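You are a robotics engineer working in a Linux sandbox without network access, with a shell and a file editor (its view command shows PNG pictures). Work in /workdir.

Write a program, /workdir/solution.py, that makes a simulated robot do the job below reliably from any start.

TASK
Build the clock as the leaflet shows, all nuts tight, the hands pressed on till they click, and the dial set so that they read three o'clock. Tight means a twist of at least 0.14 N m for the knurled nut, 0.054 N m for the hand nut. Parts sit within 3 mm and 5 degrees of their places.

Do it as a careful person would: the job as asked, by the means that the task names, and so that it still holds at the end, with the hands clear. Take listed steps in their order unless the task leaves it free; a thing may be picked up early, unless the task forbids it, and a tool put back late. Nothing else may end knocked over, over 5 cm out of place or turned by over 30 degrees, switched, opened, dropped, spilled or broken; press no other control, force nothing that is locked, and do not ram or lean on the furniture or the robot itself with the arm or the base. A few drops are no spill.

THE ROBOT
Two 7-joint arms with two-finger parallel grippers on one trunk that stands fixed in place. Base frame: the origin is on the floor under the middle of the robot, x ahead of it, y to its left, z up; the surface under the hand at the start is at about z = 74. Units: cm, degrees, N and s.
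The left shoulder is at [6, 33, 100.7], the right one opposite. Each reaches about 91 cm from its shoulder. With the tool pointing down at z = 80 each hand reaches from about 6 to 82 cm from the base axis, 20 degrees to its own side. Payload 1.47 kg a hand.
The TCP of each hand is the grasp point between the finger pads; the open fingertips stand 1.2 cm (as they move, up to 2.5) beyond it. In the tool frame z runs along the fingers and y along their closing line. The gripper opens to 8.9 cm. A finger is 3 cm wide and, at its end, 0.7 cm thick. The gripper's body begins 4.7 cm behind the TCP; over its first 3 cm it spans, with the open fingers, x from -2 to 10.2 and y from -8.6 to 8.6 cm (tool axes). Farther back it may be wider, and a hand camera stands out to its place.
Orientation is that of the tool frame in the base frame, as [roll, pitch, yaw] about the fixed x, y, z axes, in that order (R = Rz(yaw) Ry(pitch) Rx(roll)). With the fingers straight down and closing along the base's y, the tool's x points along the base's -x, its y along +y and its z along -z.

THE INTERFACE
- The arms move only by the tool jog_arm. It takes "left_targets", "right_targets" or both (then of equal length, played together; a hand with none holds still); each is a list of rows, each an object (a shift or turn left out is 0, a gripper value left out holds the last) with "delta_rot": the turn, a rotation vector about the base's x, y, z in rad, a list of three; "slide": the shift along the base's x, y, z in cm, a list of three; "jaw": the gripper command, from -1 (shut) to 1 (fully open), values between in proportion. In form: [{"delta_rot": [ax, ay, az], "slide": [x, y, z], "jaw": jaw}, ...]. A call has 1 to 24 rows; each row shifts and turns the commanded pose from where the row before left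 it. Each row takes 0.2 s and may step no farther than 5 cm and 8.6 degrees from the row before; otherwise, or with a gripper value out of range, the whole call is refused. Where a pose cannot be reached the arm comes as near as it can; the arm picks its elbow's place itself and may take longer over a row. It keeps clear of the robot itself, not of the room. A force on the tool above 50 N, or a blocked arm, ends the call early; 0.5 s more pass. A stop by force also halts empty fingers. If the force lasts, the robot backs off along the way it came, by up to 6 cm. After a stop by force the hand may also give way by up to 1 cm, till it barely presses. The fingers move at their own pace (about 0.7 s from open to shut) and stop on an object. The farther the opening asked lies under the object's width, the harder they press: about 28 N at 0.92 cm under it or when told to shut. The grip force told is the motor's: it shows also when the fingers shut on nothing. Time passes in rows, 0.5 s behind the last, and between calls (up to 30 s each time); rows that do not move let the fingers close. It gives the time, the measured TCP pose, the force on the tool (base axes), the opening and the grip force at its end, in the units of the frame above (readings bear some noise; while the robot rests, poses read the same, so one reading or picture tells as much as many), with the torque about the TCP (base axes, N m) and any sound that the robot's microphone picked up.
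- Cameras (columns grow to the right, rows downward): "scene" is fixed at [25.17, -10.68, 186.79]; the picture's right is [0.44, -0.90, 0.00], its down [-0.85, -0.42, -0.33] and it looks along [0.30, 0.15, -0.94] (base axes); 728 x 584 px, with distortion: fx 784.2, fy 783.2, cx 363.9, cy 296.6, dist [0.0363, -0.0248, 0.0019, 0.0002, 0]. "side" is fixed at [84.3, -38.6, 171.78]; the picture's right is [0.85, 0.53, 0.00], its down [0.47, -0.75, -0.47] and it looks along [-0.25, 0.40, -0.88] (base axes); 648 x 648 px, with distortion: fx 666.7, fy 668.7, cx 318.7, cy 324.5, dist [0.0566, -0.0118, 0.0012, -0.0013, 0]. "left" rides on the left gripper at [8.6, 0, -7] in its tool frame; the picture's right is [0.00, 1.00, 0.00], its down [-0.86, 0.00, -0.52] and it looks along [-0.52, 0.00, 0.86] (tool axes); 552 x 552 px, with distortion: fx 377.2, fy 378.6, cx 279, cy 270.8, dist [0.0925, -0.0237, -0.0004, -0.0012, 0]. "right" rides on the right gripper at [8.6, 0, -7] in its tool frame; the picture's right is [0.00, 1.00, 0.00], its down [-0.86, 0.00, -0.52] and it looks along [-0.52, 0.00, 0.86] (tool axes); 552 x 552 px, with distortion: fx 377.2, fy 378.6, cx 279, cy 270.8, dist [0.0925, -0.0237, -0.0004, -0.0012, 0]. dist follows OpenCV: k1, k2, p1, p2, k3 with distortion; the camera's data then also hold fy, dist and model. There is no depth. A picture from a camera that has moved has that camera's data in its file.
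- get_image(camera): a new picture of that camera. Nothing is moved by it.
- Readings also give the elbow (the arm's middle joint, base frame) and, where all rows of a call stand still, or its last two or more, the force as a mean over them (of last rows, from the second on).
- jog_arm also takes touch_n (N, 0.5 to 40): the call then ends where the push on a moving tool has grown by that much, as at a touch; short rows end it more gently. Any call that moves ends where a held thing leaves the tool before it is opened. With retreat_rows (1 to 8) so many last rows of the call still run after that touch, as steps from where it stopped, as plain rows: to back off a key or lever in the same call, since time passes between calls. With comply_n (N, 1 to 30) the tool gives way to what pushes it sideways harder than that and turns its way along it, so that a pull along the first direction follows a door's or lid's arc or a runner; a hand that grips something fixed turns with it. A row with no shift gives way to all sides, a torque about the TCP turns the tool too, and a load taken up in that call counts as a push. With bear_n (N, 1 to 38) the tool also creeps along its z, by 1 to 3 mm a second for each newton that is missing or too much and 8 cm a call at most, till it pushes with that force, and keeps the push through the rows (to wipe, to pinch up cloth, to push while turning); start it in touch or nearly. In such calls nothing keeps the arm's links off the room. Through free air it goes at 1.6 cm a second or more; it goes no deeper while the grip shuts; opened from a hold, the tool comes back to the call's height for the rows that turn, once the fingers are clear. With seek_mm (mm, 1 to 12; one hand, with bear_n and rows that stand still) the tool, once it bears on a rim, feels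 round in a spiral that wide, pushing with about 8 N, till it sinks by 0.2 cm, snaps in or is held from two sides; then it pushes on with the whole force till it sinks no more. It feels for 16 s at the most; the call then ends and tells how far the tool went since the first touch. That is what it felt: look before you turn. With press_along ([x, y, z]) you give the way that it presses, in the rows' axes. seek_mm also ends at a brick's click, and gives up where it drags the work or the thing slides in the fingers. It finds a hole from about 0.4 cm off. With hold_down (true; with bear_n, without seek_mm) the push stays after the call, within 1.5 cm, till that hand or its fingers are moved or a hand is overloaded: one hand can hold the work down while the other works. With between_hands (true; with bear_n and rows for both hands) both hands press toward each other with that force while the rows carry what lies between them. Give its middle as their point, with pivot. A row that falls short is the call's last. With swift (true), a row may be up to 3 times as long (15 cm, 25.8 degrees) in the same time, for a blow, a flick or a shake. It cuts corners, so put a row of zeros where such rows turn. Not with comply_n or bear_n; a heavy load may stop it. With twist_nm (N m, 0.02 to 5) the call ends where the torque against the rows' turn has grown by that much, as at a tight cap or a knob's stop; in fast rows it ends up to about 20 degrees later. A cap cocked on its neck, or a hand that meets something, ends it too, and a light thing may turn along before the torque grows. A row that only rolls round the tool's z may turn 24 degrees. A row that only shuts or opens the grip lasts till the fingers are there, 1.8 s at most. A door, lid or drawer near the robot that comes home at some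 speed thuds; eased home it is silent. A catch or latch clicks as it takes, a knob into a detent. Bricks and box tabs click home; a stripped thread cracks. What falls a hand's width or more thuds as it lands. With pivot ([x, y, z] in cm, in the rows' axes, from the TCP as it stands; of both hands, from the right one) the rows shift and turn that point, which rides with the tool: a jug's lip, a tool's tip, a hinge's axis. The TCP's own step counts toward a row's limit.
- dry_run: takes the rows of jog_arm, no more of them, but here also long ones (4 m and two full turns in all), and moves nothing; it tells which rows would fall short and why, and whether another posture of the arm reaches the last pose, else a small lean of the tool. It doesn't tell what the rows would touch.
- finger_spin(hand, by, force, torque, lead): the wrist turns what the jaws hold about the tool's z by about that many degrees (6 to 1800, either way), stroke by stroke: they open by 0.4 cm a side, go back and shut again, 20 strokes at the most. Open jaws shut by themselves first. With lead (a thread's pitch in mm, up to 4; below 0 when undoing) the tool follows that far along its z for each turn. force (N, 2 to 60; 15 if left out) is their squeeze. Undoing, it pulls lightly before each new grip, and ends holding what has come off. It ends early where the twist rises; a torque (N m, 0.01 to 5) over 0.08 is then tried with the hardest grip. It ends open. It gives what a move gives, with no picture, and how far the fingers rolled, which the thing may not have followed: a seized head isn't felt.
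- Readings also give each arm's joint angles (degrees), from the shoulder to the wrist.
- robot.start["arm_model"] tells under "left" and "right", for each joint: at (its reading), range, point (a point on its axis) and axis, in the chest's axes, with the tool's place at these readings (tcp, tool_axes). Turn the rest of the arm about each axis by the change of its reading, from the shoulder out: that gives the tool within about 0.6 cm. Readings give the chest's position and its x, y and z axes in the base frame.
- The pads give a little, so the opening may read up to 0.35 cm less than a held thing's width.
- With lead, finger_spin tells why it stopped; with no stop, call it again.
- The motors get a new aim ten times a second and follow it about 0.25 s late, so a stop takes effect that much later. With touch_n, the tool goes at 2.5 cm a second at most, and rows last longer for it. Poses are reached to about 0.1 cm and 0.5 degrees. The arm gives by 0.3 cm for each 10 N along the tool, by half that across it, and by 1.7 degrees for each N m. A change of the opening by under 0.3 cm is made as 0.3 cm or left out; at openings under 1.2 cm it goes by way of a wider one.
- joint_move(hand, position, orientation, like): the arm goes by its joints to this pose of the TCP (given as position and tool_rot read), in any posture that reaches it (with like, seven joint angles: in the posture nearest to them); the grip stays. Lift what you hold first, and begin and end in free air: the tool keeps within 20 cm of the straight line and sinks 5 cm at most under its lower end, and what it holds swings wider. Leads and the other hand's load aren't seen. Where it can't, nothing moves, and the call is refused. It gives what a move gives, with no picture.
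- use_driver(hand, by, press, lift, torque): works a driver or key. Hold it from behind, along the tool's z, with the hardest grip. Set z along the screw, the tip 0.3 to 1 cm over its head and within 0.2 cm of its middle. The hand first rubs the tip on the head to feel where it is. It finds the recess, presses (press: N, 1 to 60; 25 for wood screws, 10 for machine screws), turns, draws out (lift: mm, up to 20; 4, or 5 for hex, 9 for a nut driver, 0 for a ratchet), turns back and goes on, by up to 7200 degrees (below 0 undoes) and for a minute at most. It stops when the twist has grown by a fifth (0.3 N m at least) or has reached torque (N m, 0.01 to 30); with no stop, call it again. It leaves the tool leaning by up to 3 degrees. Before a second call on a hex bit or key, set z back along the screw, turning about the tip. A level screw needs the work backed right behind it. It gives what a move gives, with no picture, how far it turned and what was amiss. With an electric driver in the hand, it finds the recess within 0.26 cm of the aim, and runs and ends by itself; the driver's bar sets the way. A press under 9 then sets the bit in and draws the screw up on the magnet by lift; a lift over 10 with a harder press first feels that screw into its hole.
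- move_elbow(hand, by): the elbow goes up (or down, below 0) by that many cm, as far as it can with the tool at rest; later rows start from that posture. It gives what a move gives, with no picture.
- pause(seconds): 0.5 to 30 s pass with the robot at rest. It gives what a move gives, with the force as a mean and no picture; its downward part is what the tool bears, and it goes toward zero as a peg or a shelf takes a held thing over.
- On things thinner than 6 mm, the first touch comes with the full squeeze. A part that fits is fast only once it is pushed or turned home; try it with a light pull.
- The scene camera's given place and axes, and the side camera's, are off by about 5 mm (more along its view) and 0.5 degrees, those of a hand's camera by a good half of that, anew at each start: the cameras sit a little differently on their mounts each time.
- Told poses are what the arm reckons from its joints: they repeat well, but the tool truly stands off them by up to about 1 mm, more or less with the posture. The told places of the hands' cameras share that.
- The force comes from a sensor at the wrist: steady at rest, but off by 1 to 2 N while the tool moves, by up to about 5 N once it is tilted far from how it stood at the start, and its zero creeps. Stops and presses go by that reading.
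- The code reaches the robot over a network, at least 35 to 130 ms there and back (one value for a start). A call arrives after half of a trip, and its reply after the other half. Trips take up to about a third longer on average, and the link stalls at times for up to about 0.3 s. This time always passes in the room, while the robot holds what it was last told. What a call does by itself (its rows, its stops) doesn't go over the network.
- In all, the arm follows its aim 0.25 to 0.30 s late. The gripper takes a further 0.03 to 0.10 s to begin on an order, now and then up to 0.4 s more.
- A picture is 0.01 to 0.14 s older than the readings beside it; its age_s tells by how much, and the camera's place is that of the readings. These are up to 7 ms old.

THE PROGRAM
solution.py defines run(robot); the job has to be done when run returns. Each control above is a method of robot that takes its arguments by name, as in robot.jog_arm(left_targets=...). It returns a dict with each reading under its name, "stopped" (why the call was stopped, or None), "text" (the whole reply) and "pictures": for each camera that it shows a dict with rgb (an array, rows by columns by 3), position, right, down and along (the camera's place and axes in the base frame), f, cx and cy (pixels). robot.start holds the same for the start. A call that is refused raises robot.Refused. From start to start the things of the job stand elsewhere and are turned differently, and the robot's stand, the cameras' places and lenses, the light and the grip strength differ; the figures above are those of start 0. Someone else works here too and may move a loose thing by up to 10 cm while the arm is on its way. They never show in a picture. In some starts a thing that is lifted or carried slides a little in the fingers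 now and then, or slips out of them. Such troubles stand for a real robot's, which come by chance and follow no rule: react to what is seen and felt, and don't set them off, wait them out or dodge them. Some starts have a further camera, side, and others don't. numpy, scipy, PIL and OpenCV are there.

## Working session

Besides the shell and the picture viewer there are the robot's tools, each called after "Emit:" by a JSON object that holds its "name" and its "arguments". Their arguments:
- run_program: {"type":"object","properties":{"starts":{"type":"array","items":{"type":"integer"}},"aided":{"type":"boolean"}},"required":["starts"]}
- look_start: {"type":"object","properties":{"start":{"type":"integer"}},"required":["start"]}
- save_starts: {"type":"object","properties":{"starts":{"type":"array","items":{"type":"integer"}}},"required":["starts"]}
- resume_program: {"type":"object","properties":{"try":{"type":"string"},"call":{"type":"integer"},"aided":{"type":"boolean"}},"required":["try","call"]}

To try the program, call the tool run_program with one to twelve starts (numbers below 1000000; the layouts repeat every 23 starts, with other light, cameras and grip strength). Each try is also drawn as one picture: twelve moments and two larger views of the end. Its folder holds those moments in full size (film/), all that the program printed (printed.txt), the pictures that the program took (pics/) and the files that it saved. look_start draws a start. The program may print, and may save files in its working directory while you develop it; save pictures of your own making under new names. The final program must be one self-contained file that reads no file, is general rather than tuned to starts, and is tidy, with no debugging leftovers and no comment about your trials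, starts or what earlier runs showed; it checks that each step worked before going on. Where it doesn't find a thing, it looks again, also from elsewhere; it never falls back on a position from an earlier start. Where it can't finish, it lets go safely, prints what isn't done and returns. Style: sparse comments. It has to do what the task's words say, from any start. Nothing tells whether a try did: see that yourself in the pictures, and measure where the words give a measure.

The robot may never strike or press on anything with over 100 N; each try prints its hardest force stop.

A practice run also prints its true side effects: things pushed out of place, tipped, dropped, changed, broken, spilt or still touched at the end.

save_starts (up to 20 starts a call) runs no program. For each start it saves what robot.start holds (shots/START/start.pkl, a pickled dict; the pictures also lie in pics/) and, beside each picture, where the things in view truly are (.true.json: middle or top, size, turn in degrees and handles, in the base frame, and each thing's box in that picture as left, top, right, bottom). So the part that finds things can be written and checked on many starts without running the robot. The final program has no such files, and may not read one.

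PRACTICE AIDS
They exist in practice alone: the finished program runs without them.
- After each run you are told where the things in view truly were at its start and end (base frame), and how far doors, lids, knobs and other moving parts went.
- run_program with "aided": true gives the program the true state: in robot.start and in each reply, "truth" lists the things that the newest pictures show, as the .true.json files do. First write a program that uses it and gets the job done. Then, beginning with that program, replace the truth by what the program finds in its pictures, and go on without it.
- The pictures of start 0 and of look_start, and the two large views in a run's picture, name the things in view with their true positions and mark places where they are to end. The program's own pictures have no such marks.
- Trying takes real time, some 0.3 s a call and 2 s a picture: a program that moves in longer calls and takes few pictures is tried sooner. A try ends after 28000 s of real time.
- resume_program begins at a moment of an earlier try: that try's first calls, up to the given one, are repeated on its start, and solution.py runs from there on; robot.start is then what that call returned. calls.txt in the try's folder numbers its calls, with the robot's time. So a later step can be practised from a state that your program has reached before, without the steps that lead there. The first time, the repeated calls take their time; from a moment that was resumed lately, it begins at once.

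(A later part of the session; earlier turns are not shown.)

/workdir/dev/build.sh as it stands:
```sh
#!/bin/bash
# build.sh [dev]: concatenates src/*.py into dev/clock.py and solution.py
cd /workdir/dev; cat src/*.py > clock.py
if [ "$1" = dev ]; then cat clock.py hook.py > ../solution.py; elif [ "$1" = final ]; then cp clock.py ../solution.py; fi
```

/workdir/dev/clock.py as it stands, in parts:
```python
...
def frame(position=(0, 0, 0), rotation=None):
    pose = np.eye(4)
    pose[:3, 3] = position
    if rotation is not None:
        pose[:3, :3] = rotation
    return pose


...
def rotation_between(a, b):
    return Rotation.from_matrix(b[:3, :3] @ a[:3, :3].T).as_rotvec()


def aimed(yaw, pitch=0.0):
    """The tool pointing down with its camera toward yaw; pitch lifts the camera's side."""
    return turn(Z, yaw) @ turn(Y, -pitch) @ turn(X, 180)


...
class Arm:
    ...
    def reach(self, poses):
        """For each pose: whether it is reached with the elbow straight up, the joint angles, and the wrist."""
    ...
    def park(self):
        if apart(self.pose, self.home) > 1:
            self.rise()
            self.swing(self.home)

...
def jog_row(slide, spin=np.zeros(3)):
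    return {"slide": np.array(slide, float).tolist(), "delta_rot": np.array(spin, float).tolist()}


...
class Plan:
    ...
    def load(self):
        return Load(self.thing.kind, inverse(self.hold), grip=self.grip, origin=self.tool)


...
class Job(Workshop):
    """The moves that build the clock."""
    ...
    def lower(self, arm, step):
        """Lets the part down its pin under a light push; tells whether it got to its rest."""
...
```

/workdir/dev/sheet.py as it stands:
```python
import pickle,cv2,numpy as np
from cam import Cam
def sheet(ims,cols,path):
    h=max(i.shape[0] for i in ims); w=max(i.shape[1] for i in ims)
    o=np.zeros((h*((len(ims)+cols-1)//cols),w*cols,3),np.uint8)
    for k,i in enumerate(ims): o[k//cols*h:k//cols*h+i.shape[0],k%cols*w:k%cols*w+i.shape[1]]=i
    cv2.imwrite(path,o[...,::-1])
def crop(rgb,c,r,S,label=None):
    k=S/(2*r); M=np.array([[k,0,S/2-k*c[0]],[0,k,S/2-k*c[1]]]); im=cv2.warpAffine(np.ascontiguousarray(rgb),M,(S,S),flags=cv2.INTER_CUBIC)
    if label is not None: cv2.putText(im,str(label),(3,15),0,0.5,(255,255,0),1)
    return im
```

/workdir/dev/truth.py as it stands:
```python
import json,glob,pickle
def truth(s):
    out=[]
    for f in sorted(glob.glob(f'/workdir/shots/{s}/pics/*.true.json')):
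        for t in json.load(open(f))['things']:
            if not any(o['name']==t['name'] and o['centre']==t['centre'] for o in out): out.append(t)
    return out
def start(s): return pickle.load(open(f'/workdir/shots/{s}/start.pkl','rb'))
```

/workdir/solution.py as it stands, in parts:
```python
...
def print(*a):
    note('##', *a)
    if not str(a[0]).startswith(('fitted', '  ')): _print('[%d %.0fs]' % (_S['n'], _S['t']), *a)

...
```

```bash
cd /workdir; cat dev/src/c_vision.py; cat dev/hook.py; cat dev/reports.py; cat dev/ed.py; cat dev/tr.sh
```

```text
# ---------------------------------------------------------------- pictures

# Each material's run of (log R/G, log B/G), counted from the colour of the table's green top.
CHROMA = {GREEN: [(-0.1, -0.05), (0.07, 0.07)], STEEL: [(0.17, 0.28), (0.3, 0.06)],
          WOOD: [(0.35, -0.02), (0.45, -0.12)], BRASS: [(0.38, -0.38), (0.5, -0.58), (0.8, -0.9)],
          MAHOGANY: [(0.4, 0.16), (0.66, -0.06)], COPPER: [(0.6, -0.2), (0.9, -0.38)],
          BLUE: [(-0.02, 0.48), (-0.15, 0.95)]}
CAMERA = frame((8.63, 0, -7.01)) @ turn(Y, -31.13) @ turn(Z, 90)


def colour_table():
    cells = grid(np.arange(256), np.arange(256)) / 80 - 1.6
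    runs = [np.vstack([np.linspace(a, b, 12) for a, b in zip(run, run[1:])]) for run in CHROMA.values()]
    gaps = np.stack([np.min([np.sum((cells - c) ** 2, 1) for c in run], 0) for run in runs], -1)
    likeness = np.exp(-(gaps - gaps.min(1, keepdims=True)) / (2 * 0.085 ** 2))
    return (255 * likeness / likeness.sum(1, keepdims=True)).astype(np.uint8).reshape(256, 256, -1)


COLOURS = colour_table()


def table_colour(pictures):
    logs = np.log(np.vstack([p["rgb"][:330:5, ::5].reshape(-1, 3) for p in pictures]) + 8.0)
    chroma = logs[:, ::2] - logs[:, 1:2]
    green = chroma[(chroma[:, 0] < -0.03) & (chroma[:, 1] < 0)]
    return np.median(green, 0) if len(green) else np.zeros(2)


def slopes(image):
    image = cv2.GaussianBlur(image, (0, 0), 0.7)
    return cv2.Sobel(image, cv2.CV_32F, 1, 0) / 8, cv2.Sobel(image, cv2.CV_32F, 0, 1) / 8


def packed(*layers):
    return np.clip(np.dstack(layers) * 127 + 128.5, 1, 255).astype(np.uint8)


def told_camera(picture):
    left, _, right = np.linalg.svd(np.array([picture[k] for k in ("right", "down", "along")], float).T)
    return frame(picture["position"], left @ right)


class View:
    """An undistorted hand camera picture with its material and edge maps at several scales."""

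    def __init__(self, picture, mount, green, opening, side=None):
        self.lens = np.array([[picture["f"], 0, picture["cx"]],
                              [0, picture.get("fy", picture["f"]), picture["cy"]], [0, 0, 1]], float)
        self.size = picture["rgb"].shape[1::-1]
        where = cv2.initUndistortRectifyMap(self.lens, np.array(picture.get("dist", np.zeros(5)), float),
                                            None, self.lens, self.size, cv2.CV_32FC1)
        self.rgb = cv2.remap(np.ascontiguousarray(picture["rgb"]), *where, cv2.INTER_CUBIC,
                             borderMode=cv2.BORDER_REPLICATE)
        self.tool = told_camera(picture) @ inverse(CAMERA)
        self.pose = self.tool @ mount
        self.matrix = self.lens @ inverse(self.pose)[:3]
        self.green, self.side, self.levels = green, side, {}
        self.clear = np.zeros(self.rgb.shape[:2], np.uint8)
        self.clear[3:-3, 3:-3] = 255
        self.clear[(np.min(where, 0) < 2) | (where[0] > self.size[0] - 3) | (where[1] > self.size[1] - 3)] = 0
        if opening is not None:
            self.clear = self.without(apply(self.tool, corners_of(np.vstack([finger_boxes(opening), PALM_BOX])))).clear

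    def pixels(self, points):
        image = np.asarray(points) @ self.matrix[:, :3].T + self.matrix[:, 3]
        return image[..., :2] / np.maximum(image[..., 2:], 0.5)

    def without(self, clouds):
        """The same picture with the outlines of these clouds left out."""
        hidden = np.zeros_like(self.clear)
        for cloud in clouds:
            cv2.fillConvexPoly(hidden, cv2.convexHull(np.clip(self.pixels(cloud), -3000, 3000).astype(np.int32)), 255)
        part = copy(self)
        part.clear, part.levels = self.clear & ~cv2.dilate(hidden, np.ones((5, 5), np.uint8)), {}
        return part

    def window(self, point, radius):
        """The part of the picture round a point, or None if that is out of sight."""
        outline = self.pixels(point + spokes(12) @ self.pose[:3, :3].T * radius)
        low = np.clip(outline.min(0) - 12, 0, self.size).astype(int)
        high = np.clip(outline.max(0) + 12, 0, self.size).astype(int)
        if (high - low).min() < 32:
            return None
        part = copy(self)
        part.rgb, part.clear = (image[low[1]:high[1], low[0]:high[0]] for image in (self.rgb, self.clear))
        part.matrix = self.matrix - np.outer([*low, 0], self.matrix[2])
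        part.size, part.levels = tuple(high - low), {}
        return part

    def level_for(self, point, grain):
        scale = self.lens[0, 0] / np.linalg.norm(self.pose[:3, 3] - point)
        return int(np.clip(round(np.log2(grain * scale)), 0, 4))

    def materials(self, level):
        logs = np.log(cv2.GaussianBlur(self.rgb.astype(np.float32), (0, 0), 0.6) + 8)
        cell = np.clip((logs[..., ::2] - logs[..., 1:2] - self.green + 1.6) * 80 + 0.5, 0, 255).astype(np.uint8)
        shares = COLOURS[cell[..., 0], cell[..., 1]]
        glare = np.clip((self.rgb[..., 1] - 205.0) * 10, 0, 255).astype(np.uint8)
        for metal in (STEEL, BRASS, COPPER):
            shares[..., metal] = np.maximum(shares[..., metal], glare)
        for _ in range(level):
            shares = cv2.pyrDown(shares)
        return shares

    def maps(self, level):
        """Edge directions with the clear mask, and the stacked slopes of all materials."""
        if level not in self.levels:
            image, clear = self.rgb.astype(np.float32), self.clear
            for _ in range(level):
                image, clear = cv2.pyrDown(image), cv2.pyrDown(clear)
            dx, dy = slopes(np.sqrt(image + 4))
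            xx, yy, xy = (dx * dx).sum(2), (dy * dy).sum(2), (dx * dy).sum(2)
            energy = 0.5 * (xx + yy) + cv2.GaussianBlur(xx + yy, (0, 0), 2.0) + 0.12
            edges = packed((xx - yy) / energy, 2 * xy / energy, (clear > 160) * 1.0)
            shares = self.materials(level)
            layers = [packed(*slopes(shares[..., i] * np.float32(3.2 / 255))) for i in range(DARK)]
            dx, dy = slopes(np.log(image.max(2) + 8) * -4.5)
            length = np.maximum(1, 0.6 + 0.4 * np.hypot(dx, dy) * 1.6)
            self.levels[level] = edges, np.vstack(layers + [packed(dx / length, dy / length)]), shares
        return self.levels[level]

    def indices(self, points, level):
        last = (np.array(self.size) - 1) // 2 ** level
        return np.clip(np.round(self.pixels(points) / 2 ** level), 0, last).astype(int).T

    def shares_at(self, points, level):
        """The materials that show at these points, and whether each point is in sight."""
        edges, _, shares = self.maps(level)
        u, v = self.indices(points, level)
        return shares[v, u] / 255, edges[v, u, 2] > 128

    def colours_at(self, points):
        u, v = self.indices(points, 0)
        return self.rgb[v, u][self.clear[v, u] > 0]


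def agreement(shape, poses, views, grain, rough=False):
    """How well the shape's edges lie on like edges of the pictures: about 0 to 1 for each pose."""
    samples = shape.few_edges if rough else shape.edges
    faces, others = samples[:, 6:9].T, samples[:, 9:12].T
    middles = poses[:, :3, :3] @ shape.middle + poses[:, :3, 3]
    total, weight = np.zeros((2, len(poses)))
    for view in views:
        half = np.array(view.size) / 2
        seen = np.flatnonzero((np.abs(view.pixels(middles) - half) < half + 25 * shape.radius - 20).all(1))
        if not len(seen):
            continue
        level = view.level_for(middles[seen].mean(0), grain)
        edges, atlas, _ = view.maps(level)
        for part in np.array_split(seen, len(seen) * len(samples) // 60000 + 1):
            eye = np.einsum("ni,nij->nj", view.pose[:3, 3] - poses[part, :3, 3], poses[part, :3, :3])
            front = eye.astype(np.float32) @ faces > (faces * samples[:, :3].T).sum(0)
            shows = front ^ (eye.astype(np.float32) @ others > (others * samples[:, :3].T).sum(0))
            used = shows.any(0)
            if not used.any():
                continue
            rows, front, shows = samples[used].T, front[:, used], shows[:, used]
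            camera = (view.matrix @ poses[part]).astype(np.float32)
            image, along = camera[:, :, :3] @ rows[:3] + camera[:, :, 3:], camera[:, :, :3] @ rows[3:6]
            depth = np.maximum(image[:, 2], 0.5)
            u, v = image[:, 0] / depth, image[:, 1] / depth
            du, dv = along[:, 0] - u * along[:, 2], along[:, 1] - v * along[:, 2]
            length = np.hypot(du, dv) + 1e-3
            du, dv, u, v = du / length, dv / length, u / 2 ** level, v / 2 ** level
            edge = cv2.remap(edges, u, v, cv2.INTER_LINEAR, borderValue=(128, 128, 128)) - np.float32(128)
            slope = cv2.remap(atlas, u, v + rows[12] * len(edges), cv2.INTER_LINEAR) - np.float32(128)
            across = edge[..., 0] * (dv * dv - du * du) - edge[..., 1] * 2 * du * dv
            inward = (slope[..., 0] * dv - slope[..., 1] * du) * np.where(front, np.float32(1), np.float32(-1))
            count = shows * (edge[..., 2] > 100) * rows[13] * np.minimum(1, length / view.lens[0, 0])
            total[part] += (count * (inward + rows[14] * (across - inward))).sum(1) / 127
            weight[part] += count.sum(1)
    return total / (weight + 0.25)


def fit(shape, pose, views, spread, grains, axes=None, top=None, trust=0.003, rounds=8, count=64):
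    """Climbs to the best pose nearby by repeated sampling, from coarse to fine.

    spread tells how far the pose may be off along and about the axes (cm, degrees); 0 holds
    that freedom. With top, the shape's lowest point stays at that height.
    """
    axes = frame(apply(pose, shape.middle)) if axes is None else axes
    spread = np.array(spread, float)
    free = np.flatnonzero(spread)

    def poses_for(draws):
        steps = np.zeros((len(draws), 6))
        steps[:, free] = draws * spread[free]
        moves = np.tile(np.eye(4), (len(steps), 1, 1))
        moves[:, :3, :3] = Rotation.from_rotvec(np.radians(steps[:, 3:])).as_matrix()
        moves[:, :3, 3] = steps[:, :3]
        poses = axes @ moves @ (inverse(axes) @ pose)
        if top is not None:
            poses[:, 2, 3] = top - (poses[:, 2, :3] @ shape.hull.T).min(1)
        return poses

    rng = np.random.default_rng(0)
    mean, cover = np.zeros(len(free)), np.eye(len(free))
    unit = np.repeat([1, 57 / max(shape.radius, 1.0)], 3)[free] / spread[free]
    for grain in grains:
        cover = cover + np.diag(np.minimum(0.5, 0.7 * grain * unit) ** 2)
        for _ in range(rounds):
            draws = mean + rng.standard_normal((count, len(free))) @ np.linalg.cholesky(cover).T
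            draws[0] = mean
            scores = agreement(shape, poses_for(draws), views, grain) - trust * (draws ** 2).sum(1)
            best = draws[np.argsort(-scores)[:count // 7]]
            cover = 0.3 * cover + 0.7 * (best - mean).T @ (best - mean) / len(best) + 1e-8 * np.eye(len(free))
            mean = best.mean(0)
    poses = poses_for(mean[None])
    return poses[0], float(agreement(shape, poses, views, grains[-1])[0])


def slide_between(shape, in_hand, before, after):
    """How far a held part has sunk in the fingers between two pictures, and how alike it looks in them."""
    samples = shape.edges[shape.edges[:, 8] >= 0]
    eye = apply(inverse(before.tool @ in_hand), before.pose[:3, 3]) - samples[:, :3]
    samples = samples[((eye * samples[:, 6:9]).sum(1) > 0) ^ ((eye * samples[:, 9:12]).sum(1) > 0)]
    points, weights = apply(in_hand, samples[:, :3]), np.where(samples[:, 12] == DARK, 3, 1) * samples[:, 13]
    around = grid(np.arange(-3, 4), np.arange(-3, 4))

    def pattern(view, sunk):
        where = view.pixels(apply(view.tool, points) - sunk * Z)[:, None] + around
        edges = cv2.remap(view.maps(0)[0], where.astype(np.float32), None, cv2.INTER_LINEAR) / 127 - 1.008
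        return edges[..., :2] * (edges[..., 2:] > 0.8) * np.sqrt(weights)[:, None, None]

    reference, slides = pattern(before, 0), np.arange(-0.2, 1.2, 0.025)
    likeness = [np.sum(reference * now) / np.sqrt(np.sum(reference ** 2) * np.sum(now ** 2) + 1e-6)
                for now in (pattern(after, sunk) for sunk in slides)]
    return float(slides[np.argmax(likeness)]), float(max(likeness))


def camera_mount(pictures, green):
    """Where the camera truly sits on its hand, from the outline of the open fingers."""
    blend = dict(pictures[0], rgb=np.mean([p["rgb"] for p in pictures], 0).astype(np.uint8))
    view = View(blend, CAMERA, green, None)
    shape, axes = open_fingers(), view.tool @ CAMERA
    tool = fit(shape, view.tool, [view], (0.3, 0.3, 0.6, 0, 0, 0), (0.5, 0.25, 0.12), axes, rounds=9, count=128)[0]
    axes = tool @ frame(rotation=CAMERA[:3, :3])
    tool, score = fit(shape, tool, [view], (0.1, 0.1, 0.1, 0.3, 0.3, 0.4), (0.06, 0.03), axes,
                      trust=0.001, rounds=20, count=128)
    return inverse(tool) @ view.pose, score




# ================================================================ development hook
import pickle, time, traceback, json, os, resource
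CFG = json.load(open('/workdir/dev/cfg.json'))
np.set_printoptions(precision=2, suppress=True, linewidth=200)
_NAME = {'clock plinth': 'plinth', 'wheel board': 'board', 'spring barrel': 'barrel', 'clock anchor': 'anchor', 'clock bell': 'bell'}
_T = open('trace.txt', 'w', buffering=1)
_S = dict(n=0, t=0, truth=[], pics=0, depth=0, all=[])
_print = print
def note(*a): _print(*a, file=_T)
def print(*a):
    note('##', *a)
    if not str(a[0]).startswith(('fitted', '  ')): _print('[%d %.0fs]' % (_S['n'], _S['t']), *a)

class Proxy:
    def __init__(s, robot, start): s.r, s.start, s.Refused = robot, start, robot.Refused
    def __getattr__(s, name):
        def call(**k):
            try: r = getattr(s.r, name)(**k)
            except s.Refused as e:
                note('   .refused', name, e); raise
            _S['n'] += 1; _S['t'] = r.get('t', _S['t'])
            if name == 'get_image':
                _S['pics'] += 1; _S['truth'] = [t for t in r.get('truth') or [] if 'centre' in t]; _S['all'] += _S['truth']
                p = r['pictures'][k['camera']]; p['n'] = _S['n']
                pickle.dump((dict(p, rgb=cv2.imencode('.png', p['rgb'])[1]), _S['truth'], {q: v for q, v in r.items() if q not in ('pictures', 'truth', 'text')}), open('p%04d.pkl' % _S['n'], 'wb'))
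                note('   .%d pic %s' % (_S['n'], k['camera']))
                return r
            h = k.get('hand') or ('left' if 'left_targets' in k else 'right')
            rows = k.get(h + '_targets', [])
            o = {q: (np.round(v, 1).tolist() if isinstance(v, list) else v) for q, v in k.items() if q not in ('hand', h + '_targets', 'orientation', 'position', 'like', 'press_along')}
            note('   .%d %.0fs %s %s%d %s p%s F%s w%.2f J%s %s %s' % (_S['n'], _S['t'], name[:5], h[0], len(rows), o or '', np.array(r[h + '_position']), np.array(r[h + '_force']).round(1), r[h + '_opening'],
                 np.array(r[h + '_joint angles']).round().astype(int).tolist(), 'STOP ' + r['stopped'] if r['stopped'] else '', 'HEARD ' + str(r['heard']) if r.get('heard') else ''))
            if name == 'finger_spin' or 'seek_mm' in k: note('    ', {q: v for q, v in r.items() if q not in ('text', 'pictures', 'truth', 't', 'stopped') and not q.startswith(('left', 'right', 'chest'))})
            return r
        return call

def versus(kind, pose, pool=None):
    sh = SHAPES[kind]; c = (sh.cloud.min(0) + sh.cloud.max(0)) / 2; p = apply(pose, c)
    C = [t for t in (pool or _S['truth']) if _NAME.get(t['name'], t['name']) == kind]
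    o = '%s at %s y%.0f t%.0f' % (kind, pose[:3, 3], heading(pose), tilt(pose))
    if not C: return o
    t = min(C[::-1], key=lambda t: np.linalg.norm(p - t['centre']))
    return o + ' | err %s y%.1f true tilt %s foot %s' % (p - t['centre'], wrap(heading(pose) - t['yaw'], sh.period) if sh.period else 0, t['tilt'], t['foot_top_z'][0])

def after(cls, name, report):
    old = getattr(cls, name)
    def new(self, *a, **k):
        t0 = time.process_time(); out = old(self, *a, **k)
        note('%s(%.1fs):' % (name, time.process_time() - t0), report(self, out, *a, **k)); return out
    setattr(cls, name, new)

exec(open('/workdir/dev/reports.py').read())

def snapshot(job):
    robots = [a.robot for a in job.arms]
    for a in job.arms: a.robot = None; a.reply = {k: v for k, v in a.reply.items() if k not in ('pictures',)}
    pickle.dump({k: ([dict(a.__dict__, held=None) for a in v] if k == 'arms' else plain(v)) for k, v in job.__dict__.items()}, open('state%d.pkl' % _S['n'], 'wb'))
    for a, r in zip(job.arms, robots): a.robot = r
def plain(v):
    if isinstance(v, list): return [plain(x) for x in v]
    if isinstance(v, (Thing, Step, Ground)): return ('@', type(v).__name__, {k: plain(x) for k, x in v.__dict__.items()})
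    return v
def unplain(v):
    if isinstance(v, list): return [unplain(x) for x in v]
    if isinstance(v, tuple) and v and isinstance(v[0], str) and v[0] == '@':
        o = object.__new__(globals()[v[1]]); o.__dict__.update({k: unplain(x) for k, x in v[2].items()}); return o
    return v
_place = Job.place
def place(self, step):
    note('\n=== %s (call %d, %.0fs, cpu %.0f)' % (step.kind, _S['n'], _S['t'], time.process_time())); snapshot(self)
    if len(STEPS) - len(self.todo) >= CFG.get('until', 99): raise KeyboardInterrupt
    return _place(self, step)
Job.place = place

def run(robot):
    try:
        if 'arm_model' in robot.start and not CFG.get('state'): job = Job(Proxy(robot, robot.start))
        else:
            st = pickle.load(open('/workdir/runs/' + CFG['state'], 'rb')); job = object.__new__(Job); px = Proxy(robot, robot.start)
            _S['n'] = int(CFG['state'].split('state')[1][:-4])
            job.__dict__.update({k: unplain(v) for k, v in st.items()}); job.arms = [object.__new__(Arm) for _ in range(2)]
            job.todo = STEPS[-len(job.todo):]
            for a, d in zip(job.arms, st['arms']): a.__dict__.update(d); a.robot = px
        job.build()
    except KeyboardInterrupt: pass
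    except Exception:
        note(traceback.format_exc()); _print(traceback.format_exc()[-700:])
    _print('calls %d pics %d sim %.0fs cpu %.0fs mem %dMB' % (_S['n'], _S['pics'], _S['t'], time.process_time(), resource.getrusage(0).ru_maxrss / 1024))
after(Job, 'survey', lambda j, o, v: ''.join('\n   s%.2f ' % t.score + versus(t.kind, t.pose, _S['all']) for t in [j.plinth] + j.loose))
after(Job, 'track_plinth', lambda j, o, *a: 's%.2f ' % j.plinth.score + versus('plinth', j.plinth.pose))
after(Job, 'track', lambda j, o, t, views: '%s s%.2f ' % (o, t.score) + versus(t.kind, t.pose))
after(Job, 'gauge', lambda j, o, arm, view, *a: 's%.2f inhand %s lean %.1f ' % (arm.held.score, arm.held.pose[:3, 3], 180 - tilt(arm.held.pose)) + versus(arm.held.kind, view.tool @ arm.held.pose))
after(Job, 'plan_pick', lambda j, o, t, step: o and 'cost %.1f %s direct %s w%.1f pitch %.0f lean %.0f' % (o.cost, o.arm.side, o.direct, o.grip.width, o.load().pitch, 180 - tilt(o.tool)))
after(Job, 'inspect', lambda j, o, view, step, yaw, h: 'None' if o is None else 's%.2f dz %.2f yaw %.1f ' % (o.score, o.pose[2, 3] - h, heading(o.pose)) + versus(o.kind, j.plinth.pose @ o.pose))
after(Job, 'lower', lambda j, o, arm, step: '%s dz %.2f off %s' % (o, j.height(arm) - step.rest, (arm.pose @ arm.held.pose - j.goal(step, 0))[:2, 3]))
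after(Job, 'search_clock', lambda j, o, step: ' '.join('s%.2f ' % t.score + versus(t.kind, t.pose) for t in j.loose if t.astray))
after(Job, 'feel_for', lambda j, o, step: bool(o))
after(Job, 'press', lambda j, o, *a: o)
after(Job, 'is_fast', lambda j, o, *a: o)
after(Job, 'recheck', lambda j, view, arm: 'slid %.2f ' % apart(arm.held.pose, arm.held.gauged) + versus(arm.held.kind, view.tool @ arm.held.pose))
_low = low_path
def low_path(*a):
    p = _low(*a)
    if p is None: note('low_path: None')
    return p
if CFG.get('nospin'):
    def _screw(self, arm, step, hold): pass
    Job.screw = _screw
import sys
def sub(f,*pairs):
    p='/workdir/dev/'+(f if '.' in f else 'src/'+{'a':'a_base','b':'b_shapes','c':'c_vision','d':'d_find','e':'e_arm','f':'f_plan','g':'g_job'}[f]+'.py'); s=open(p).read()
    for a,b in zip(pairs[::2],pairs[1::2]):
        if isinstance(a,tuple):
            i=s.index(a[0]); j=s.index(a[1],i+1) if a[1] else len(s); s=s[:i]+b+s[j:]
        else:
            assert s.count(a)==1,(s.count(a),a); s=s.replace(a,b)
    open(p,'w').write(s)
#!/bin/bash
# tr.sh run from to : trace lines between two call numbers
awk -v a=$2 -v b=$3 '/^   \.[0-9]+ /{n=substr($1,2)+0} n>=a&&n<=b' /workdir/runs/$1/trace.txt | grep -v '^   s0\|^$\| pic ' | sed "s/ J\[[^]]*\]//; s/'//g; s/\[ */[/g; s/ *\]/]/g; s/  */ /g; s/([0-9.]*s)//" | cut -c1-${4:-150}
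```

```bash
cd /workdir; ls runs | tail -12; grep -n "refused" runs/017_start60/trace.txt | head -4; grep -n "refused" runs/017_start53/trace.txt | head -4; n=$(grep -n "refused" runs/017_start60/trace.txt | head -1 | cut -d: -f1); sed -n "$((n-45)),$((n+8))p" runs/017_start60/trace.txt | cut -c1-200
```

```text
015_start52
015_start58
016_start47
016_start49
016_start53
016_start57
016_start59
016_start60
017_start47
017_start53
017_start57
017_start60
542:   .refused joint_move it found no way there; nothing moved
543:## setback: the left arm refused a move: it found no way there; nothing moved
546:   .refused joint_move it found no way there; nothing moved
547:## setback: the left arm refused a move: it found no way there; nothing moved
568:   .refused joint_move it found no way there; nothing moved
569:## setback: the left arm refused a move: it found no way there; nothing moved
571:   .refused joint_move it found no way there; nothing moved
572:## setback: the left arm refused a move: it found no way there; nothing moved
   .351 589s joint l0  p[38.19 42.92 99.55] F[-0.5  0.3  0. ] w8.87 J[-22, -51, -1, 164, 17, 40, -33]  
   .352 590s jog_a r1  p[ 38.18 -46.95  99.54] F[-0.3  0.   0.1] w8.87 J[-29, -46, -1, 160, 22, 40, -43]  
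   .353 pic right
   .354 593s joint r0  p[ 44.2  -31.06  99.57] F[-0.2  0.3 -0.1] w8.87 J[3, -40, 0, 159, -4, 30, 6]  
   .355 pic right
   .356 594s joint r0  p[ 44.23 -15.06  99.55] F[-0.4  0.1  0.1] w8.87 J[28, -27, 1, 148, -26, 34, 48]  
   .357 pic right
   .358 596s joint r0  p[ 67.24 -15.05  99.53] F[-0.1 -0.2 -0.4] w8.87 J[18, 13, 0, 107, -18, 32, 31]  
   .359 pic right
   .360 597s joint r0  p[ 67.15 -31.08  99.54] F[-0.4 -0.1 -0.1] w8.87 J[3, 8, -1, 115, -2, 26, 3]  
   .361 pic right
   .362 599s joint r0  p[ 67.18 -47.06  99.53] F[-0.9  0.2  0.1] w8.87 J[-12, 11, -3, 110, 16, 29, -26]  
   .363 pic right
   .364 601s joint r0  p[ 38.2  -47.06  99.53] F[-0.2  0.1 -0.1] w8.87 J[-29, -45, -1, 160, 22, 40, -44]  
survey(17.4s): 
   s0.70 plinth at [55.79 -0.82 74.01] y-107 t0 | err [-0.01  0.08  0.06] y0.1 true tilt 0 foot 74.0
   s0.56 board at [56.39 30.81 74.  ] y90 t0 | err [ 0.29 -0.19  0.  ] y0.1 true tilt 0 foot 74.0
   s0.62 front plate at [ 38.27 -35.01  74.85] y170 t11 | err [ 0.11  0.14 -0.01] y0.1 true tilt 10 foot 74.0
   s0.68 chapter ring at [ 62.8  -29.86  75.4 ] y-102 t0 | err [0.1  0.04 0.05] y0.8 true tilt 0 foot 75.4
   s0.48 anchor at [41.05  7.6  74.61] y-150 t81 | err [ 0.2  -0.11  0.27] y-0.9 true tilt 86 foot 73.8
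   s0.75 knurled nut at [71.27 29.12 74.  ] y0 t0 | err [ 0.27 -0.18  0.  ] y0.0 true tilt 0 foot 74.0
   s0.85 knurled nut at [ 43.23 -42.36  74.  ] y0 t0 | err [0.13 0.14 0.  ] y0.0 true tilt 0 foot 74.0
   s0.69 bell at [69.93 41.4  74.  ] y0 t0 | err [ 0.23 -0.1   0.  ] y0.0 true tilt 0 foot 74.0
   s0.75 knurled nut at [ 68.62 -19.33  74.  ] y0 t0 | err [0.12 0.07 0.  ] y0.0 true tilt 0 foot 74.0
   s0.69 hour hand at [70.71 13.27 74.17] y-82 t4 | err [ 0.29 -0.19  0.1 ] y-0.4 true tilt 0 foot 74.0
   s0.69 minute hand at [77.77 34.25 74.  ] y101 t0 | err [ 0.27 -0.2   0.  ] y0.4 true tilt 0 foot 74.0
   s0.78 hand nut at [71.13 -4.84 74.  ] y0 t0 | err [0.03 0.06 0.04] y0.0 true tilt 0 foot 74.0

=== anchor (call 364, 601s, cpu 95)
plan_pick(0.4s): cost 13.1 left direct False w0.5 pitch 70 lean 52
   .365 622s joint l0  p[34.8  -3.09 97.04] F[-1.4  1.   0.5] w8.87 J[70, 17, 3, 104, -42, 93, 39]  
   .366 624s jog_a l9  p[34.78 -3.03 84.11] F[-0.9  1.7  0.9] w8.87 J[69, 28, 3, 109, -44, 80, 50]  
   .367 pic left
track(0.1s): True s0.49 anchor at [40.69  7.56 74.79] y-145 t90 | err [-0.02 -0.16  0.14] y3.8 true tilt 86 foot 73.8
   .368 627s jog_a l5  p[38.32 -0.1  79.34] F[-1.5  1.8  1.3] w1.95 J[67, 39, -1, 103, -43, 82, 44]  
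   .369 pic left
track(0.0s): True s0.49 anchor at [40.87  7.67 74.61] y-148 t86 | err [ 0.02 -0.11  0.1 ] y0.7 true tilt 86 foot 73.8
   .370 628s jog_a l3  p[38.22  1.08 78.79] F[-1.   1.6  1.2] w1.95 J[68, 34, -2, 111, -48, 76, 49]  
   .371 631s jog_a l8 {'touch_n': 7} p[39.91  3.21 76.89] F[-3.8  0.5  5.6] w1.92 J[66, 35, -3, 114, -50, 71, 50]  
   .372 632s jog_a l1  p[39.99  3.38 76.78] F[-1.1  1.4  1. ] w0.53 J[66, 35, -3, 114, -50, 71, 50]  
   .373 pic left
   .374 634s jog_a l6  p[40.03  3.38 79.87] F[-1.3  1.5  0.3] w0.47 J[65, 31, -3, 115, -50, 74, 48]  
   .375 637s jog_a l13  p[19.41 -4.19 80.95] F[-0.7  1.4 -0.7] w0.47 J[82, 18, 7, 127, -42, 68, 113]  
   .376 638s jog_a l12  p[22.66 -8.69 80.78] F[-1.3  1.3 -0.2] w0.47 J[86, 28, 4, 116, -49, 74, 130]  
   .377 639s jog_a l10  p[22.71 -8.66 81.74] F[-1.3  0.8  0. ] w0.47 J[86, 27, 4, 116, -49, 74, 129]  
   .refused joint_move it found no way there; nothing moved
## setback: the left arm refused a move: it found no way there; nothing moved
   .378 640s jog_a l8  p[22.7  -8.68 81.72] F[-1.1  1.  -0.2] w0.47 J[86, 27, 4, 116, -49, 74, 129]  
   .379 641s jog_a l10  p[22.7  -8.68 81.73] F[-1.2  0.9  0. ] w0.47 J[86, 27, 4, 116, -49, 74, 129]  
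   .refused joint_move it found no way there; nothing moved
## setback: the left arm refused a move: it found no way there; nothing moved
   .380 642s jog_a l8  p[22.7  -8.68 81.73] F[-1.1  1.2  0. ] w0.47 J[86, 27, 4, 116, -49, 74, 129]  
   .381 643s jog_a l10  p[22.7  -8.68 81.73] F[-1.1  1.1  0.1] w0.47 J[86, 27, 4, 116, -49, 74, 129]  
   .refused joint_move it found no way there; nothing moved
```

```bash
cd /workdir; n=$(grep -n "refused" runs/017_start53/trace.txt | head -1 | cut -d: -f1); sed -n "$((n-22)),$((n+8))p" runs/017_start53/trace.txt | cut -c1-220; cat dev/t5.py; cat dev/rv.py
```

```text
   .369 pic left
inspect(0.0s): s0.23 dz 0.20 yaw 0.0 bell at [65.03 -1.22 78.81] y-63 t0 | err [ 0.13 -0.02  0.21] y0.0 true tilt 0 foot 78.6
## fitted the bell

=== knurled nut (call 369, 905s, cpu 43)
plan_pick(0.3s): cost 11.8 left direct False w2.2 pitch 60 lean 60
   .370 907s jog_a l7  p[61.3   0.92 96.98] F[ 0.6  0.1 -0.1] w5.68 J[21, 36, 14, 67, -8, 78, -88]  
   .371 911s joint l0  p[69.72 27.03 96.96] F[ 0.7  0.3 -1.2] w5.68 J[-6, 16, 2, 112, 86, 41, -116]  
   .372 914s jog_a l15  p[82.65 25.83 82.33] F[ 0.5  0.6 -1.1] w8.89 J[-4, 54, 4, 76, 87, 38, -118]  
   .373 pic left
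track(0.0s): True s0.69 knurled nut at [90.34 18.2  74.  ] y0 t0 | err [0.04 0.1  0.  ] y0.0 true tilt 0 foot 74.0
   .374 917s jog_a l5  p[86.51 21.98 79.17] F[ 0.5  0.4 -1.4] w3.67 J[0, 67, 3, 59, 84, 35, -110]  
   .375 pic left
track(0.0s): True s0.67 knurled nut at [90.36 18.2  74.  ] y0 t0 | err [0.06 0.1  0.  ] y0.0 true tilt 0 foot 74.0
   .376 918s jog_a l2  p[87.23 21.24 78.54] F[ 0.6  0.4 -1.4] w3.67 J[1, 70, 3, 55, 83, 35, -108]  
   .377 921s jog_a l8 {'touch_n': 7} p[89.35 19.06 76.76] F[ 0.4  0.5 -1.2] w3.67 J[4, 82, 0, 37, 78, 36, -98]  
   .378 922s jog_a l1  p[89.35 19.07 76.77] F[ 0.4  0.7 -1. ] w2.16 J[4, 82, 0, 37, 78, 36, -98]  
   .379 pic left
gauge(0.0s): s0.61 inhand [-1.81  0.01  2.57] lean 60.0 knurled nut at [90.34 18.17 73.95] y-0 t0 | err [ 0.05  0.07 -0.05] y0.0 true tilt 0 foot 74.0
   .380 924s jog_a l6  p[89.35 19.1  79.8 ] F[ 0.7  0.4 -1.5] w2.16 J[4, 76, 0, 42, 77, 36, -98]  
low_path: None
   .381 929s jog_a l20  p[69.07 22.42 96.95] F[ 0.8  0.7 -1.5] w2.16 J[2, 15, 0, 114, 91, 37, -116]  
   .refused joint_move it found no way there; nothing moved
## setback: the left arm refused a move: it found no way there; nothing moved
low_path: None
   .refused joint_move it found no way there; nothing moved
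## setback: the left arm refused a move: it found no way there; nothing moved
low_path: None
   .refused joint_move it found no way there; nothing moved
## setback: the left arm refused a move: it found no way there; nothing moved
low_path: None
# planner dry run on all layouts, from truth (tilted parts from stock files where there are some)
from rv import *
class Rob: pass
def setup(lay):
    r=Rob(); r.start=TR.start(lay); J=Job(r); f=f'stock/{lay+46}.pkl'
    if os.path.exists(f):
        F,J.ground=pickle.load(open(f,'rb')); F=[Thing(*x) for x in F]
    else:
        F=[]; J.ground=pickle.load(open('stock/46.pkl','rb'))[1]; c=getattr(J.ground,'cloud',None); c=J.ground.bulky if c is None else c; J.ground.cloud=c[c[:,0]>88]; J.ground.bare[:]=True
        for t in TR.truth(lay):
            k=NAME.get(t['name'],t['name'])
            if k in SHAPES:
                sh=SHAPES[k]; c=(sh.cloud.min(0)+sh.cloud.max(0))/2
                F.append(Thing(k,frame([*t['centre'][:2],max(74,t['foot_top_z'][0])])@turn(Z,t['yaw'])@shift(-c[0],-c[1],0),.6))
    if hasattr(J.ground,'cloud'): c=J.ground.cloud; J.ground.low=c[c[:,2]<=REST_TOP]; J.ground.bulky=c[c[:,2]>REST_TOP]
    J.plinth=[f for f in F if f.kind=='plinth'][0]; J.loose=[f for f in F if f is not J.plinth]
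    for a in J.arms: a.pose=a.home
    return J
def dry(J,st):
    o=''; worst=0
    for it in range(4):
        T=[t for t in J.loose if t.kind==st.kind]
        if not T: return o+' none',99
        P=[p for t in T if (p:=J.plan_pick(t,st))]
        if not P: J.loose.remove(T[0]); return o+' NOPLAN(%s)'%T[0].middle.round(),99
        p=min(P,key=lambda p:p.cost); a=p.arm; J.loose.remove(p.thing); a.held=p.load(); y=J.plan_fit(a,st); a.pose=shift(z=LIFT)@p.tool
        o+=' %s%s%.0f/%.1f'%(a.side[0].upper(),'' if p.grip is GRIPS[st.kind] else 'w',a.held.pitch,p.cost); worst=max(worst,p.cost)
        goal=J.aim(a,st,y,OVER_PINS) if y is not None else J.plan_rest(a,st,a.held)
        if low_path(a,J.other(a),goal if y is not None else shift(z=LIFT)@goal,J.clutter(),J.ground) is None: o+='^'
        a.pose=a.home
        if y is not None: return o,worst
        P=fallen(st.kind,goal@a.held.pose); o+='>%s'%('t%.0f'%tilt(P) if tilt(P)>1 else '')
        if tilt(P)>1:
            A=min(resting_attitudes(SHAPES[st.kind]),key=lambda A:-A[2,:3]@P[2,:3]); c=apply(P,SHAPES[st.kind].middle)
            P=max(shift(c[0],c[1],TABLE)@laid(SHAPES[st.kind],A,range(0,360,5)),key=lambda Q:Q[:3,2]@P[:3,2])
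        J.loose.append(Thing(st.kind,P))
    return o+' STUCK',99
if __name__=='__main__':
  for lay in map(int,sys.argv[1:]):
    J=setup(lay); out=[]; t0=time.time()
    for st in STEPS:
        o,w=dry(J,st); J.fitted.append(Thing(st.kind,shift(*st.at,st.seat)))
        if '>' in o or '^' in o or w>5: out.append(st.kind[:4]+st.kind[-2:]+o)
    print(lay,J.plinth.pose[:2,3].round(),'%.0fs'%(time.time()-t0),'; '.join(out),flush=True)
# helpers for looking into a run's folder
from clock import *
import pickle,glob,sys,time,json,os
from sheet import sheet,crop
np.set_printoptions(precision=2,suppress=True,linewidth=170)
NAME={'clock plinth':'plinth','wheel board':'board','spring barrel':'barrel','clock anchor':'anchor','clock bell':'bell'}
def rundir(r): return glob.glob(f'/workdir/runs/{r}')[0] if '_' in str(r) else sorted(glob.glob(f'/workdir/runs/*_start{r}'))[-1]
_st={}
def state(r,n=None):
    d=rundir(r); fs=sorted(glob.glob(d+'/state*.pkl'),key=lambda f:int(f.split('state')[-1][:-4]))
    f=[x for x in fs if n is None or int(x.split('state')[-1][:-4])<=n]; f=f[-1] if f else fs[0]
    if f not in _st: _st[f]=pickle.load(open(f,'rb'))
    return _st[f]
def pic(r,n):
    d=rundir(r); p,T,rep=pickle.load(open(d+'/p%04d.pkl'%n,'rb')); p['rgb']=cv2.imdecode(p['rgb'],1)
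    import re; w={'l':OPEN,'r':OPEN}
    for l in open(d+'/trace.txt'):
        if m:=re.match(r'   \.\d+ \d+s \S+ ([lr])\d+ .* w([\d.]+) J',l): w[m[1]]=float(m[2])
        if l.startswith('   .%d pic'%n): side=l.split()[-1]; break
    a=state(r)['arms'][side=='right']
    for t in T: t['kind']=NAME.get(t['name'],t['name'])
    v=View(p,a['mount'],a['green'],w[side[0]],side); v.T=T; v.rep=rep
    return v
def true_pose(v,kind,near=None):
    C=[t for t in v.T if t['kind']==kind]
    if not C: return None
    t=min(C,key=lambda t:0 if near is None else np.linalg.norm(np.subtract(t['centre'],near)))
    sh=SHAPES[kind]; c=(sh.cloud.min(0)+sh.cloud.max(0))/2
    return frame(t['centre'])@turn(Z,t['yaw'])@frame(-c)
def overlay(v,shape,pose,size=300,label=None,r=None):
    E=shape.edges; eye=apply(inverse(pose),v.pose[:3,3])-E[:,:3]; k=((eye*E[:,6:9]).sum(1)>0)^((eye*E[:,9:12]).sum(1)>0)
    u=v.pixels(apply(pose,E[k,:3])); c=(u.max(0)+u.min(0))/2; r=r or np.ptp(u,axis=0).max()*.65+4
    im=crop(v.rgb,c,r,size,label)
    for q in (u-c)*size/2/r+size/2: cv2.circle(im,tuple(np.round(q*16).astype(int)),16,(255,0,255),-1,cv2.LINE_AA,4)
    return im
def show(ims,cols=None): sheet(ims,cols or min(len(ims),3),'/workdir/view/a.png')
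def pics(r): return sorted(int(f[-8:-4]) for f in glob.glob(rundir(r)+'/p[0-9]*.pkl'))
def survey_views(r): return [pic(r,n) for n in pics(r)[:12]]
def all_truth(V):
    out=[]
    for v in V:
        for t in v.T:
            if not any(o['name']==t['name'] and np.linalg.norm(np.subtract(o['centre'],t['centre']))<.5 for o in out): out.append(t)
    return out
KINDS=[s.kind for s in STEPS]
import truth as TR
def unplain(v):
    if isinstance(v,list): return [unplain(x) for x in v]
    if isinstance(v,tuple) and v and isinstance(v[0],str) and v[0]=='@':
        o=object.__new__(globals()[v[1]]); o.__dict__.update({k:unplain(x) for k,x in v[2].items()}); return o
    return v
def job(r,n=None):
    st=state(r,n); j=object.__new__(Job); j.__dict__.update({k:unplain(v) for k,v in st.items()}); j.arms=[object.__new__(Arm) for _ in range(2)]
    j.todo=STEPS[-len(j.todo):]
    for a,d in zip(j.arms,st['arms']): a.__dict__.update(d)
    return j
def topmap(j,k=6):
    im=np.zeros((len(CELL_XS)*k,len(CELL_YS)*k,3),np.uint8); im[...,1]=cv2.resize(j.ground.bare.reshape(len(CELL_XS),-1).astype(np.uint8)*70,None,fx=k,fy=k,interpolation=0)
    def put(c,col):
        for p in c: cv2.circle(im,(int((p[1]-CELL_YS[0]+.5)*k),int((p[0]-CELL_XS[0]+.5)*k)),1,col(p),-1)
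    put(np.vstack([j.ground.low,j.ground.bulky]),lambda p:(255,int(min(255,(p[2]-74)*12)),0))
    for t in [j.plinth]+j.loose: put(t.cloud(),lambda p:(90,140,255))
    return np.ascontiguousarray(im[::-1,::-1])
```

```bash
cd /workdir/dev; ./build.sh; cat > exp1.py <<'EOF'

import json
CFG = json.load(open('/workdir/dev/cfg.json'))
def run(robot):
    job = Job(robot)
    for a in job.arms: a.park()
    a = job.arms[0]
    first = True
    for pitch, yaw in ((0, 0), (50, 0), (50, 60), (50, -60), (-35, 120)):
        for y in (30, 10, -5, -20):
            out = []
            for x in (45, 38, 32, 26, 20):
                pose = frame((x, y, 80)) @ aimed(yaw, pitch)
                ok, ang, wr = a.reach([pose])
                mid = frame((48, y, 90)) @ aimed(yaw, pitch)
                rows = [jog_row(q[:3, 3] - p[:3, 3], rotation_between(p, q)) for p, q in ((a.pose, mid), (mid, pose))]
                r = robot.dry_run(left_targets=rows)
                if first: print(r['text'], [k for k in r if not k.startswith(('left', 'right', 'chest'))]); first = False
                t = r['text']
                bad = 'short' in t and 'none' not in t.lower()[:60]
                out.append('%d:%s J1=%d w(%d,%d,%d)%s' % (x, 'ok' if ok[0] else 'NO', ang[0, 0], *wr[0], ' ' + t[:130].replace('\n', ' ') if len(t) > CFG.get('n', 0) else ''))
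            print(pitch, yaw, y, file=open('o.txt', 'a')); print('\n'.join('    ' + o for o in out), file=open('o.txt', 'a'))
EOF
cat clock.py exp1.py > ../solution.py
```

```text
(no output)
```

Emit:
{"name": "run_program", "arguments": {"starts": [60], "aided": true}}

```text
start 60: the program ran to its end; ended at 12 s after 102 calls; force stops 0; side effects: none; picture: runs/018_start60/film.png
truly, at the start (base frame, cm): clock plinth middle [55.8, -0.9, 79.7], turned -107.0 degrees; spring barrel middle [83.5, 30.2, 76.1], turned 16.0 degrees; centre wheel middle [69.3, 18.0, 76.1], turned -161.0 degrees; copper wheel middle [29.3, 11.5, 76.1], turned -178.0 degrees; escape wheel middle [40.2, 8.3, 76.1], turned 110.0 degrees; clock anchor middle [76.6, 31.5, 75.1], turned -164.0 degrees; front plate middle [38.1, -35.3, 75.7], turned 170.0 degrees; chapter ring middle [62.7, -29.9, 75.5], turned -103.0 degrees; clock bell middle [69.7, 41.5, 74.9], turned 129.0 degrees; knurled nut middle [71.0, 29.3, 74.6], turned -123.0 degrees; knurled nut middle [68.5, -19.4, 74.6], turned -164.0 degrees; hour hand middle [70.6, 11.9, 74.5], turned -82.0 degrees; minute hand middle [75.2, 34.0, 74.5], turned 101.0 degrees; hand nut middle [71.1, -4.9, 74.5], turned 105.0 degrees; knurled nut middle [43.1, -42.5, 74.6], turned -45.0 degrees; wheel board middle [56.1, 31.0, 75.2], turned -90.0 degrees
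truly, at the end (base frame, cm): clock plinth middle [55.8, -0.9, 79.7], turned -107.0 degrees; spring barrel middle [83.5, 30.2, 76.1], turned 16.0 degrees; centre wheel middle [69.3, 18.0, 76.1], turned -161.0 degrees; copper wheel middle [29.3, 11.5, 76.1], turned -178.0 degrees; escape wheel middle [40.2, 8.3, 76.1], turned 110.0 degrees; clock anchor middle [76.6, 31.5, 75.1], turned -164.0 degrees; front plate middle [38.1, -35.3, 75.7], turned 170.0 degrees; chapter ring middle [62.7, -29.9, 75.5], turned -103.0 degrees; clock bell middle [69.7, 41.5, 74.9], turned 129.0 degrees; knurled nut middle [71.0, 29.3, 74.6], turned -123.0 degrees; knurled nut middle [68.5, -19.4, 74.6], turned -164.0 degrees; hour hand middle [70.6, 11.9, 74.5], turned -82.0 degrees; minute hand middle [75.2, 34.0, 74.5], turned 101.0 degrees; hand nut middle [71.1, -4.9, 74.5], turned 105.0 degrees; knurled nut middle [43.1, -42.5, 74.6], turned -45.0 degrees; plate rest middle [47.1, -28.7, 74.7], turned -113.0 degrees
every row is in reach ['stopped', 'text', 'every row is in reach', 'truth', 'pictures']
```

```bash
cd /workdir; grep -v "every row is in reach" runs/018_start60/o.txt | cut -c1-190 | head -80; echo; grep "J1=[5-9][0-9].*every" runs/018_start60/o.txt | cut -c1-32 | paste - - - - 
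```

```text
0 0 30
    20:NO J1=12 w(12,31,104) left hand would fall short: row 2 (row 2: joint 2, 4 at its end (1 is at the shoulder); short by 2.0 cm and 0.0 degrees; another p
0 0 10
0 0 -5
0 0 -20
50 0 30
    32:NO J1=20 w(8,32,90) left hand would fall short: row 2 (row 2: the arm would meet the robot's body; short by 5.3 cm and 0.0 degrees; no clear posture r
    26:NO J1=-19 w(2,31,90) left hand would fall short: row 2 (row 2: the arm would meet the robot's body; short by 11.6 cm and 0.0 degrees; no clear posture 
    20:NO J1=-4 w(9,33,104) left hand would fall short: row 2 (row 2: the arm would meet the robot's body; short by 17.5 cm and 0.0 degrees; no clear posture 
50 0 10
50 0 -5
50 0 -20
    32:ok J1=77 w(16,-14,99) left hand would fall short: row 2 (row 2: the arm would meet the other arm; short by 5.9 cm and 0.0 degrees; no clear posture reac
    26:ok J1=84 w(10,-14,99) left hand would fall short: row 2 (row 2: the arm would meet the other arm; short by 12.1 cm and 0.0 degrees; no clear posture rea
    20:ok J1=91 w(4,-14,99) left hand would fall short: row 2 (row 2: the arm would meet the other arm; short by 18.0 cm and 0.0 degrees; no clear posture rea
50 60 30
    20:NO J1=71 w(10,18,101) left hand would fall short: row 2 (row 2: the arm would meet the robot's body; short by 2.5 cm and 0.0 degrees; no clear posture r
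50 60 10
50 60 -5
    26:ok J1=78 w(15,-15,101) left hand would fall short: row 2 (row 2: the arm would meet the other arm; short by 2.0 cm and 0.0 degrees; no clear posture reac
    20:ok J1=84 w(10,-16,101) left hand would fall short: row 2 (row 2: the arm would meet the other arm; short by 9.0 cm and 0.0 degrees; no clear posture reac
50 60 -20
    45:NO J1=68 w(30,-26,99) left hand would fall short: row 1, 2 (row 1: the arm is stretched; short by 4.5 cm and 4.0 degrees; no clear posture reaches the l
    38:NO J1=73 w(24,-28,100) left hand would fall short: row 1, 2 (row 1: the arm is stretched; short by 4.5 cm and 4.0 degrees; no clear posture reaches the l
    32:NO J1=77 w(19,-30,99) left hand would fall short: row 1, 2 (row 1: the arm is stretched; short by 4.5 cm and 4.0 degrees; no clear posture reaches the l
    26:ok J1=82 w(14,-30,100) left hand would fall short: row 1, 2 (row 1: the arm is stretched; short by 4.5 cm and 4.0 degrees; no clear posture reaches the l
    20:ok J1=87 w(9,-30,100) left hand would fall short: row 1, 2 (row 1: the arm is stretched; short by 4.5 cm and 4.0 degrees; no clear posture reaches the l
50 -60 30
    26:NO J1=-39 w(15,40,100) left hand would fall short: row 2 (row 2: the arm would meet the robot's body; short by 0.5 cm and 0.0 degrees; another posture of
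    20:NO J1=-65 w(9,40,101) left hand would fall short: row 2 (row 2: joint 4 at its end (1 is at the shoulder); short by 6.8 cm and 0.0 degrees; no clear pos
50 -60 10
    20:NO J1=56 w(7,30,90) left hand would fall short: row 2 (row 2: the arm would meet the robot's body; short by 3.7 cm and 0.0 degrees; no clear posture r
50 -60 -5
50 -60 -20
-35 120 30
    26:NO J1=-20 w(14,36,102) left hand would fall short: row 2 (row 2: the arm would meet the robot's body; short by 3.5 cm and 0.0 degrees; another posture of
    20:NO J1=-55 w(8,37,101) left hand would fall short: row 2 (row 2: the arm would meet the robot's body; short by 9.6 cm and 0.0 degrees; no clear posture r
-35 120 10
-35 120 -5
-35 120 -20

    20:ok J1=58 w(16,16,104) eve	    32:ok J1=55 w(27,1,104) ever	    26:ok J1=62 w(22,1,104) ever	    20:ok J1=69 w(17,2,104) ever
    45:ok J1=53 w(40,-13,104) ev	    38:ok J1=58 w(34,-13,104) ev	    32:ok J1=63 w(28,-13,104) ev	    26:ok J1=69 w(23,-12,104) ev
    20:ok J1=75 w(18,-12,104) ev	    32:ok J1=59 w(17,13,101) eve	    26:ok J1=74 w(11,13,101) eve	    20:ok J1=91 w(5,13,101) ever
    45:ok J1=54 w(29,0,100) ever	    38:ok J1=63 w(22,0,100) ever	    32:ok J1=71 w(17,0,100) ever	    26:ok J1=81 w(11,0,100) ever
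    20:ok J1=91 w(5,0,100) every	    45:ok J1=64 w(28,-13,98) eve	    38:ok J1=71 w(22,-13,99) eve	    26:ok J1=53 w(16,18,101) eve
    45:ok J1=50 w(33,0,100) ever	    38:ok J1=57 w(27,0,100) ever	    32:ok J1=64 w(21,0,101) ever	    26:ok J1=73 w(16,-1,101) eve
    20:ok J1=81 w(10,-1,101) eve	    45:ok J1=60 w(33,-15,100) ev	    38:ok J1=66 w(26,-15,100) ev	    32:ok J1=72 w(21,-15,100) ev
    32:ok J1=51 w(20,15,90) ever	    26:ok J1=64 w(14,15,90) ever	    20:NO J1=72 w(14,7,101) ever	    45:ok J1=55 w(34,-9,101) eve
    38:ok J1=58 w(26,0,90) every	    32:ok J1=66 w(19,0,90) every	    26:ok J1=69 w(20,-6,101) eve	    20:ok J1=76 w(15,-5,101) eve
    26:NO J1=66 w(8,23,99) every	    20:NO J1=55 w(9,27,95) every	    38:ok J1=55 w(27,0,102) ever	    32:NO J1=50 w(22,12,95) ever
    26:NO J1=64 w(15,12,95) ever	    20:ok J1=65 w(18,4,103) ever	    45:ok J1=58 w(30,-7,97) ever	    38:NO J1=56 w(29,-1,95) ever
    32:ok J1=69 w(19,-3,96) ever	    26:ok J1=62 w(26,-5,101) eve	    20:ok J1=69 w(20,-5,101) eve	
```

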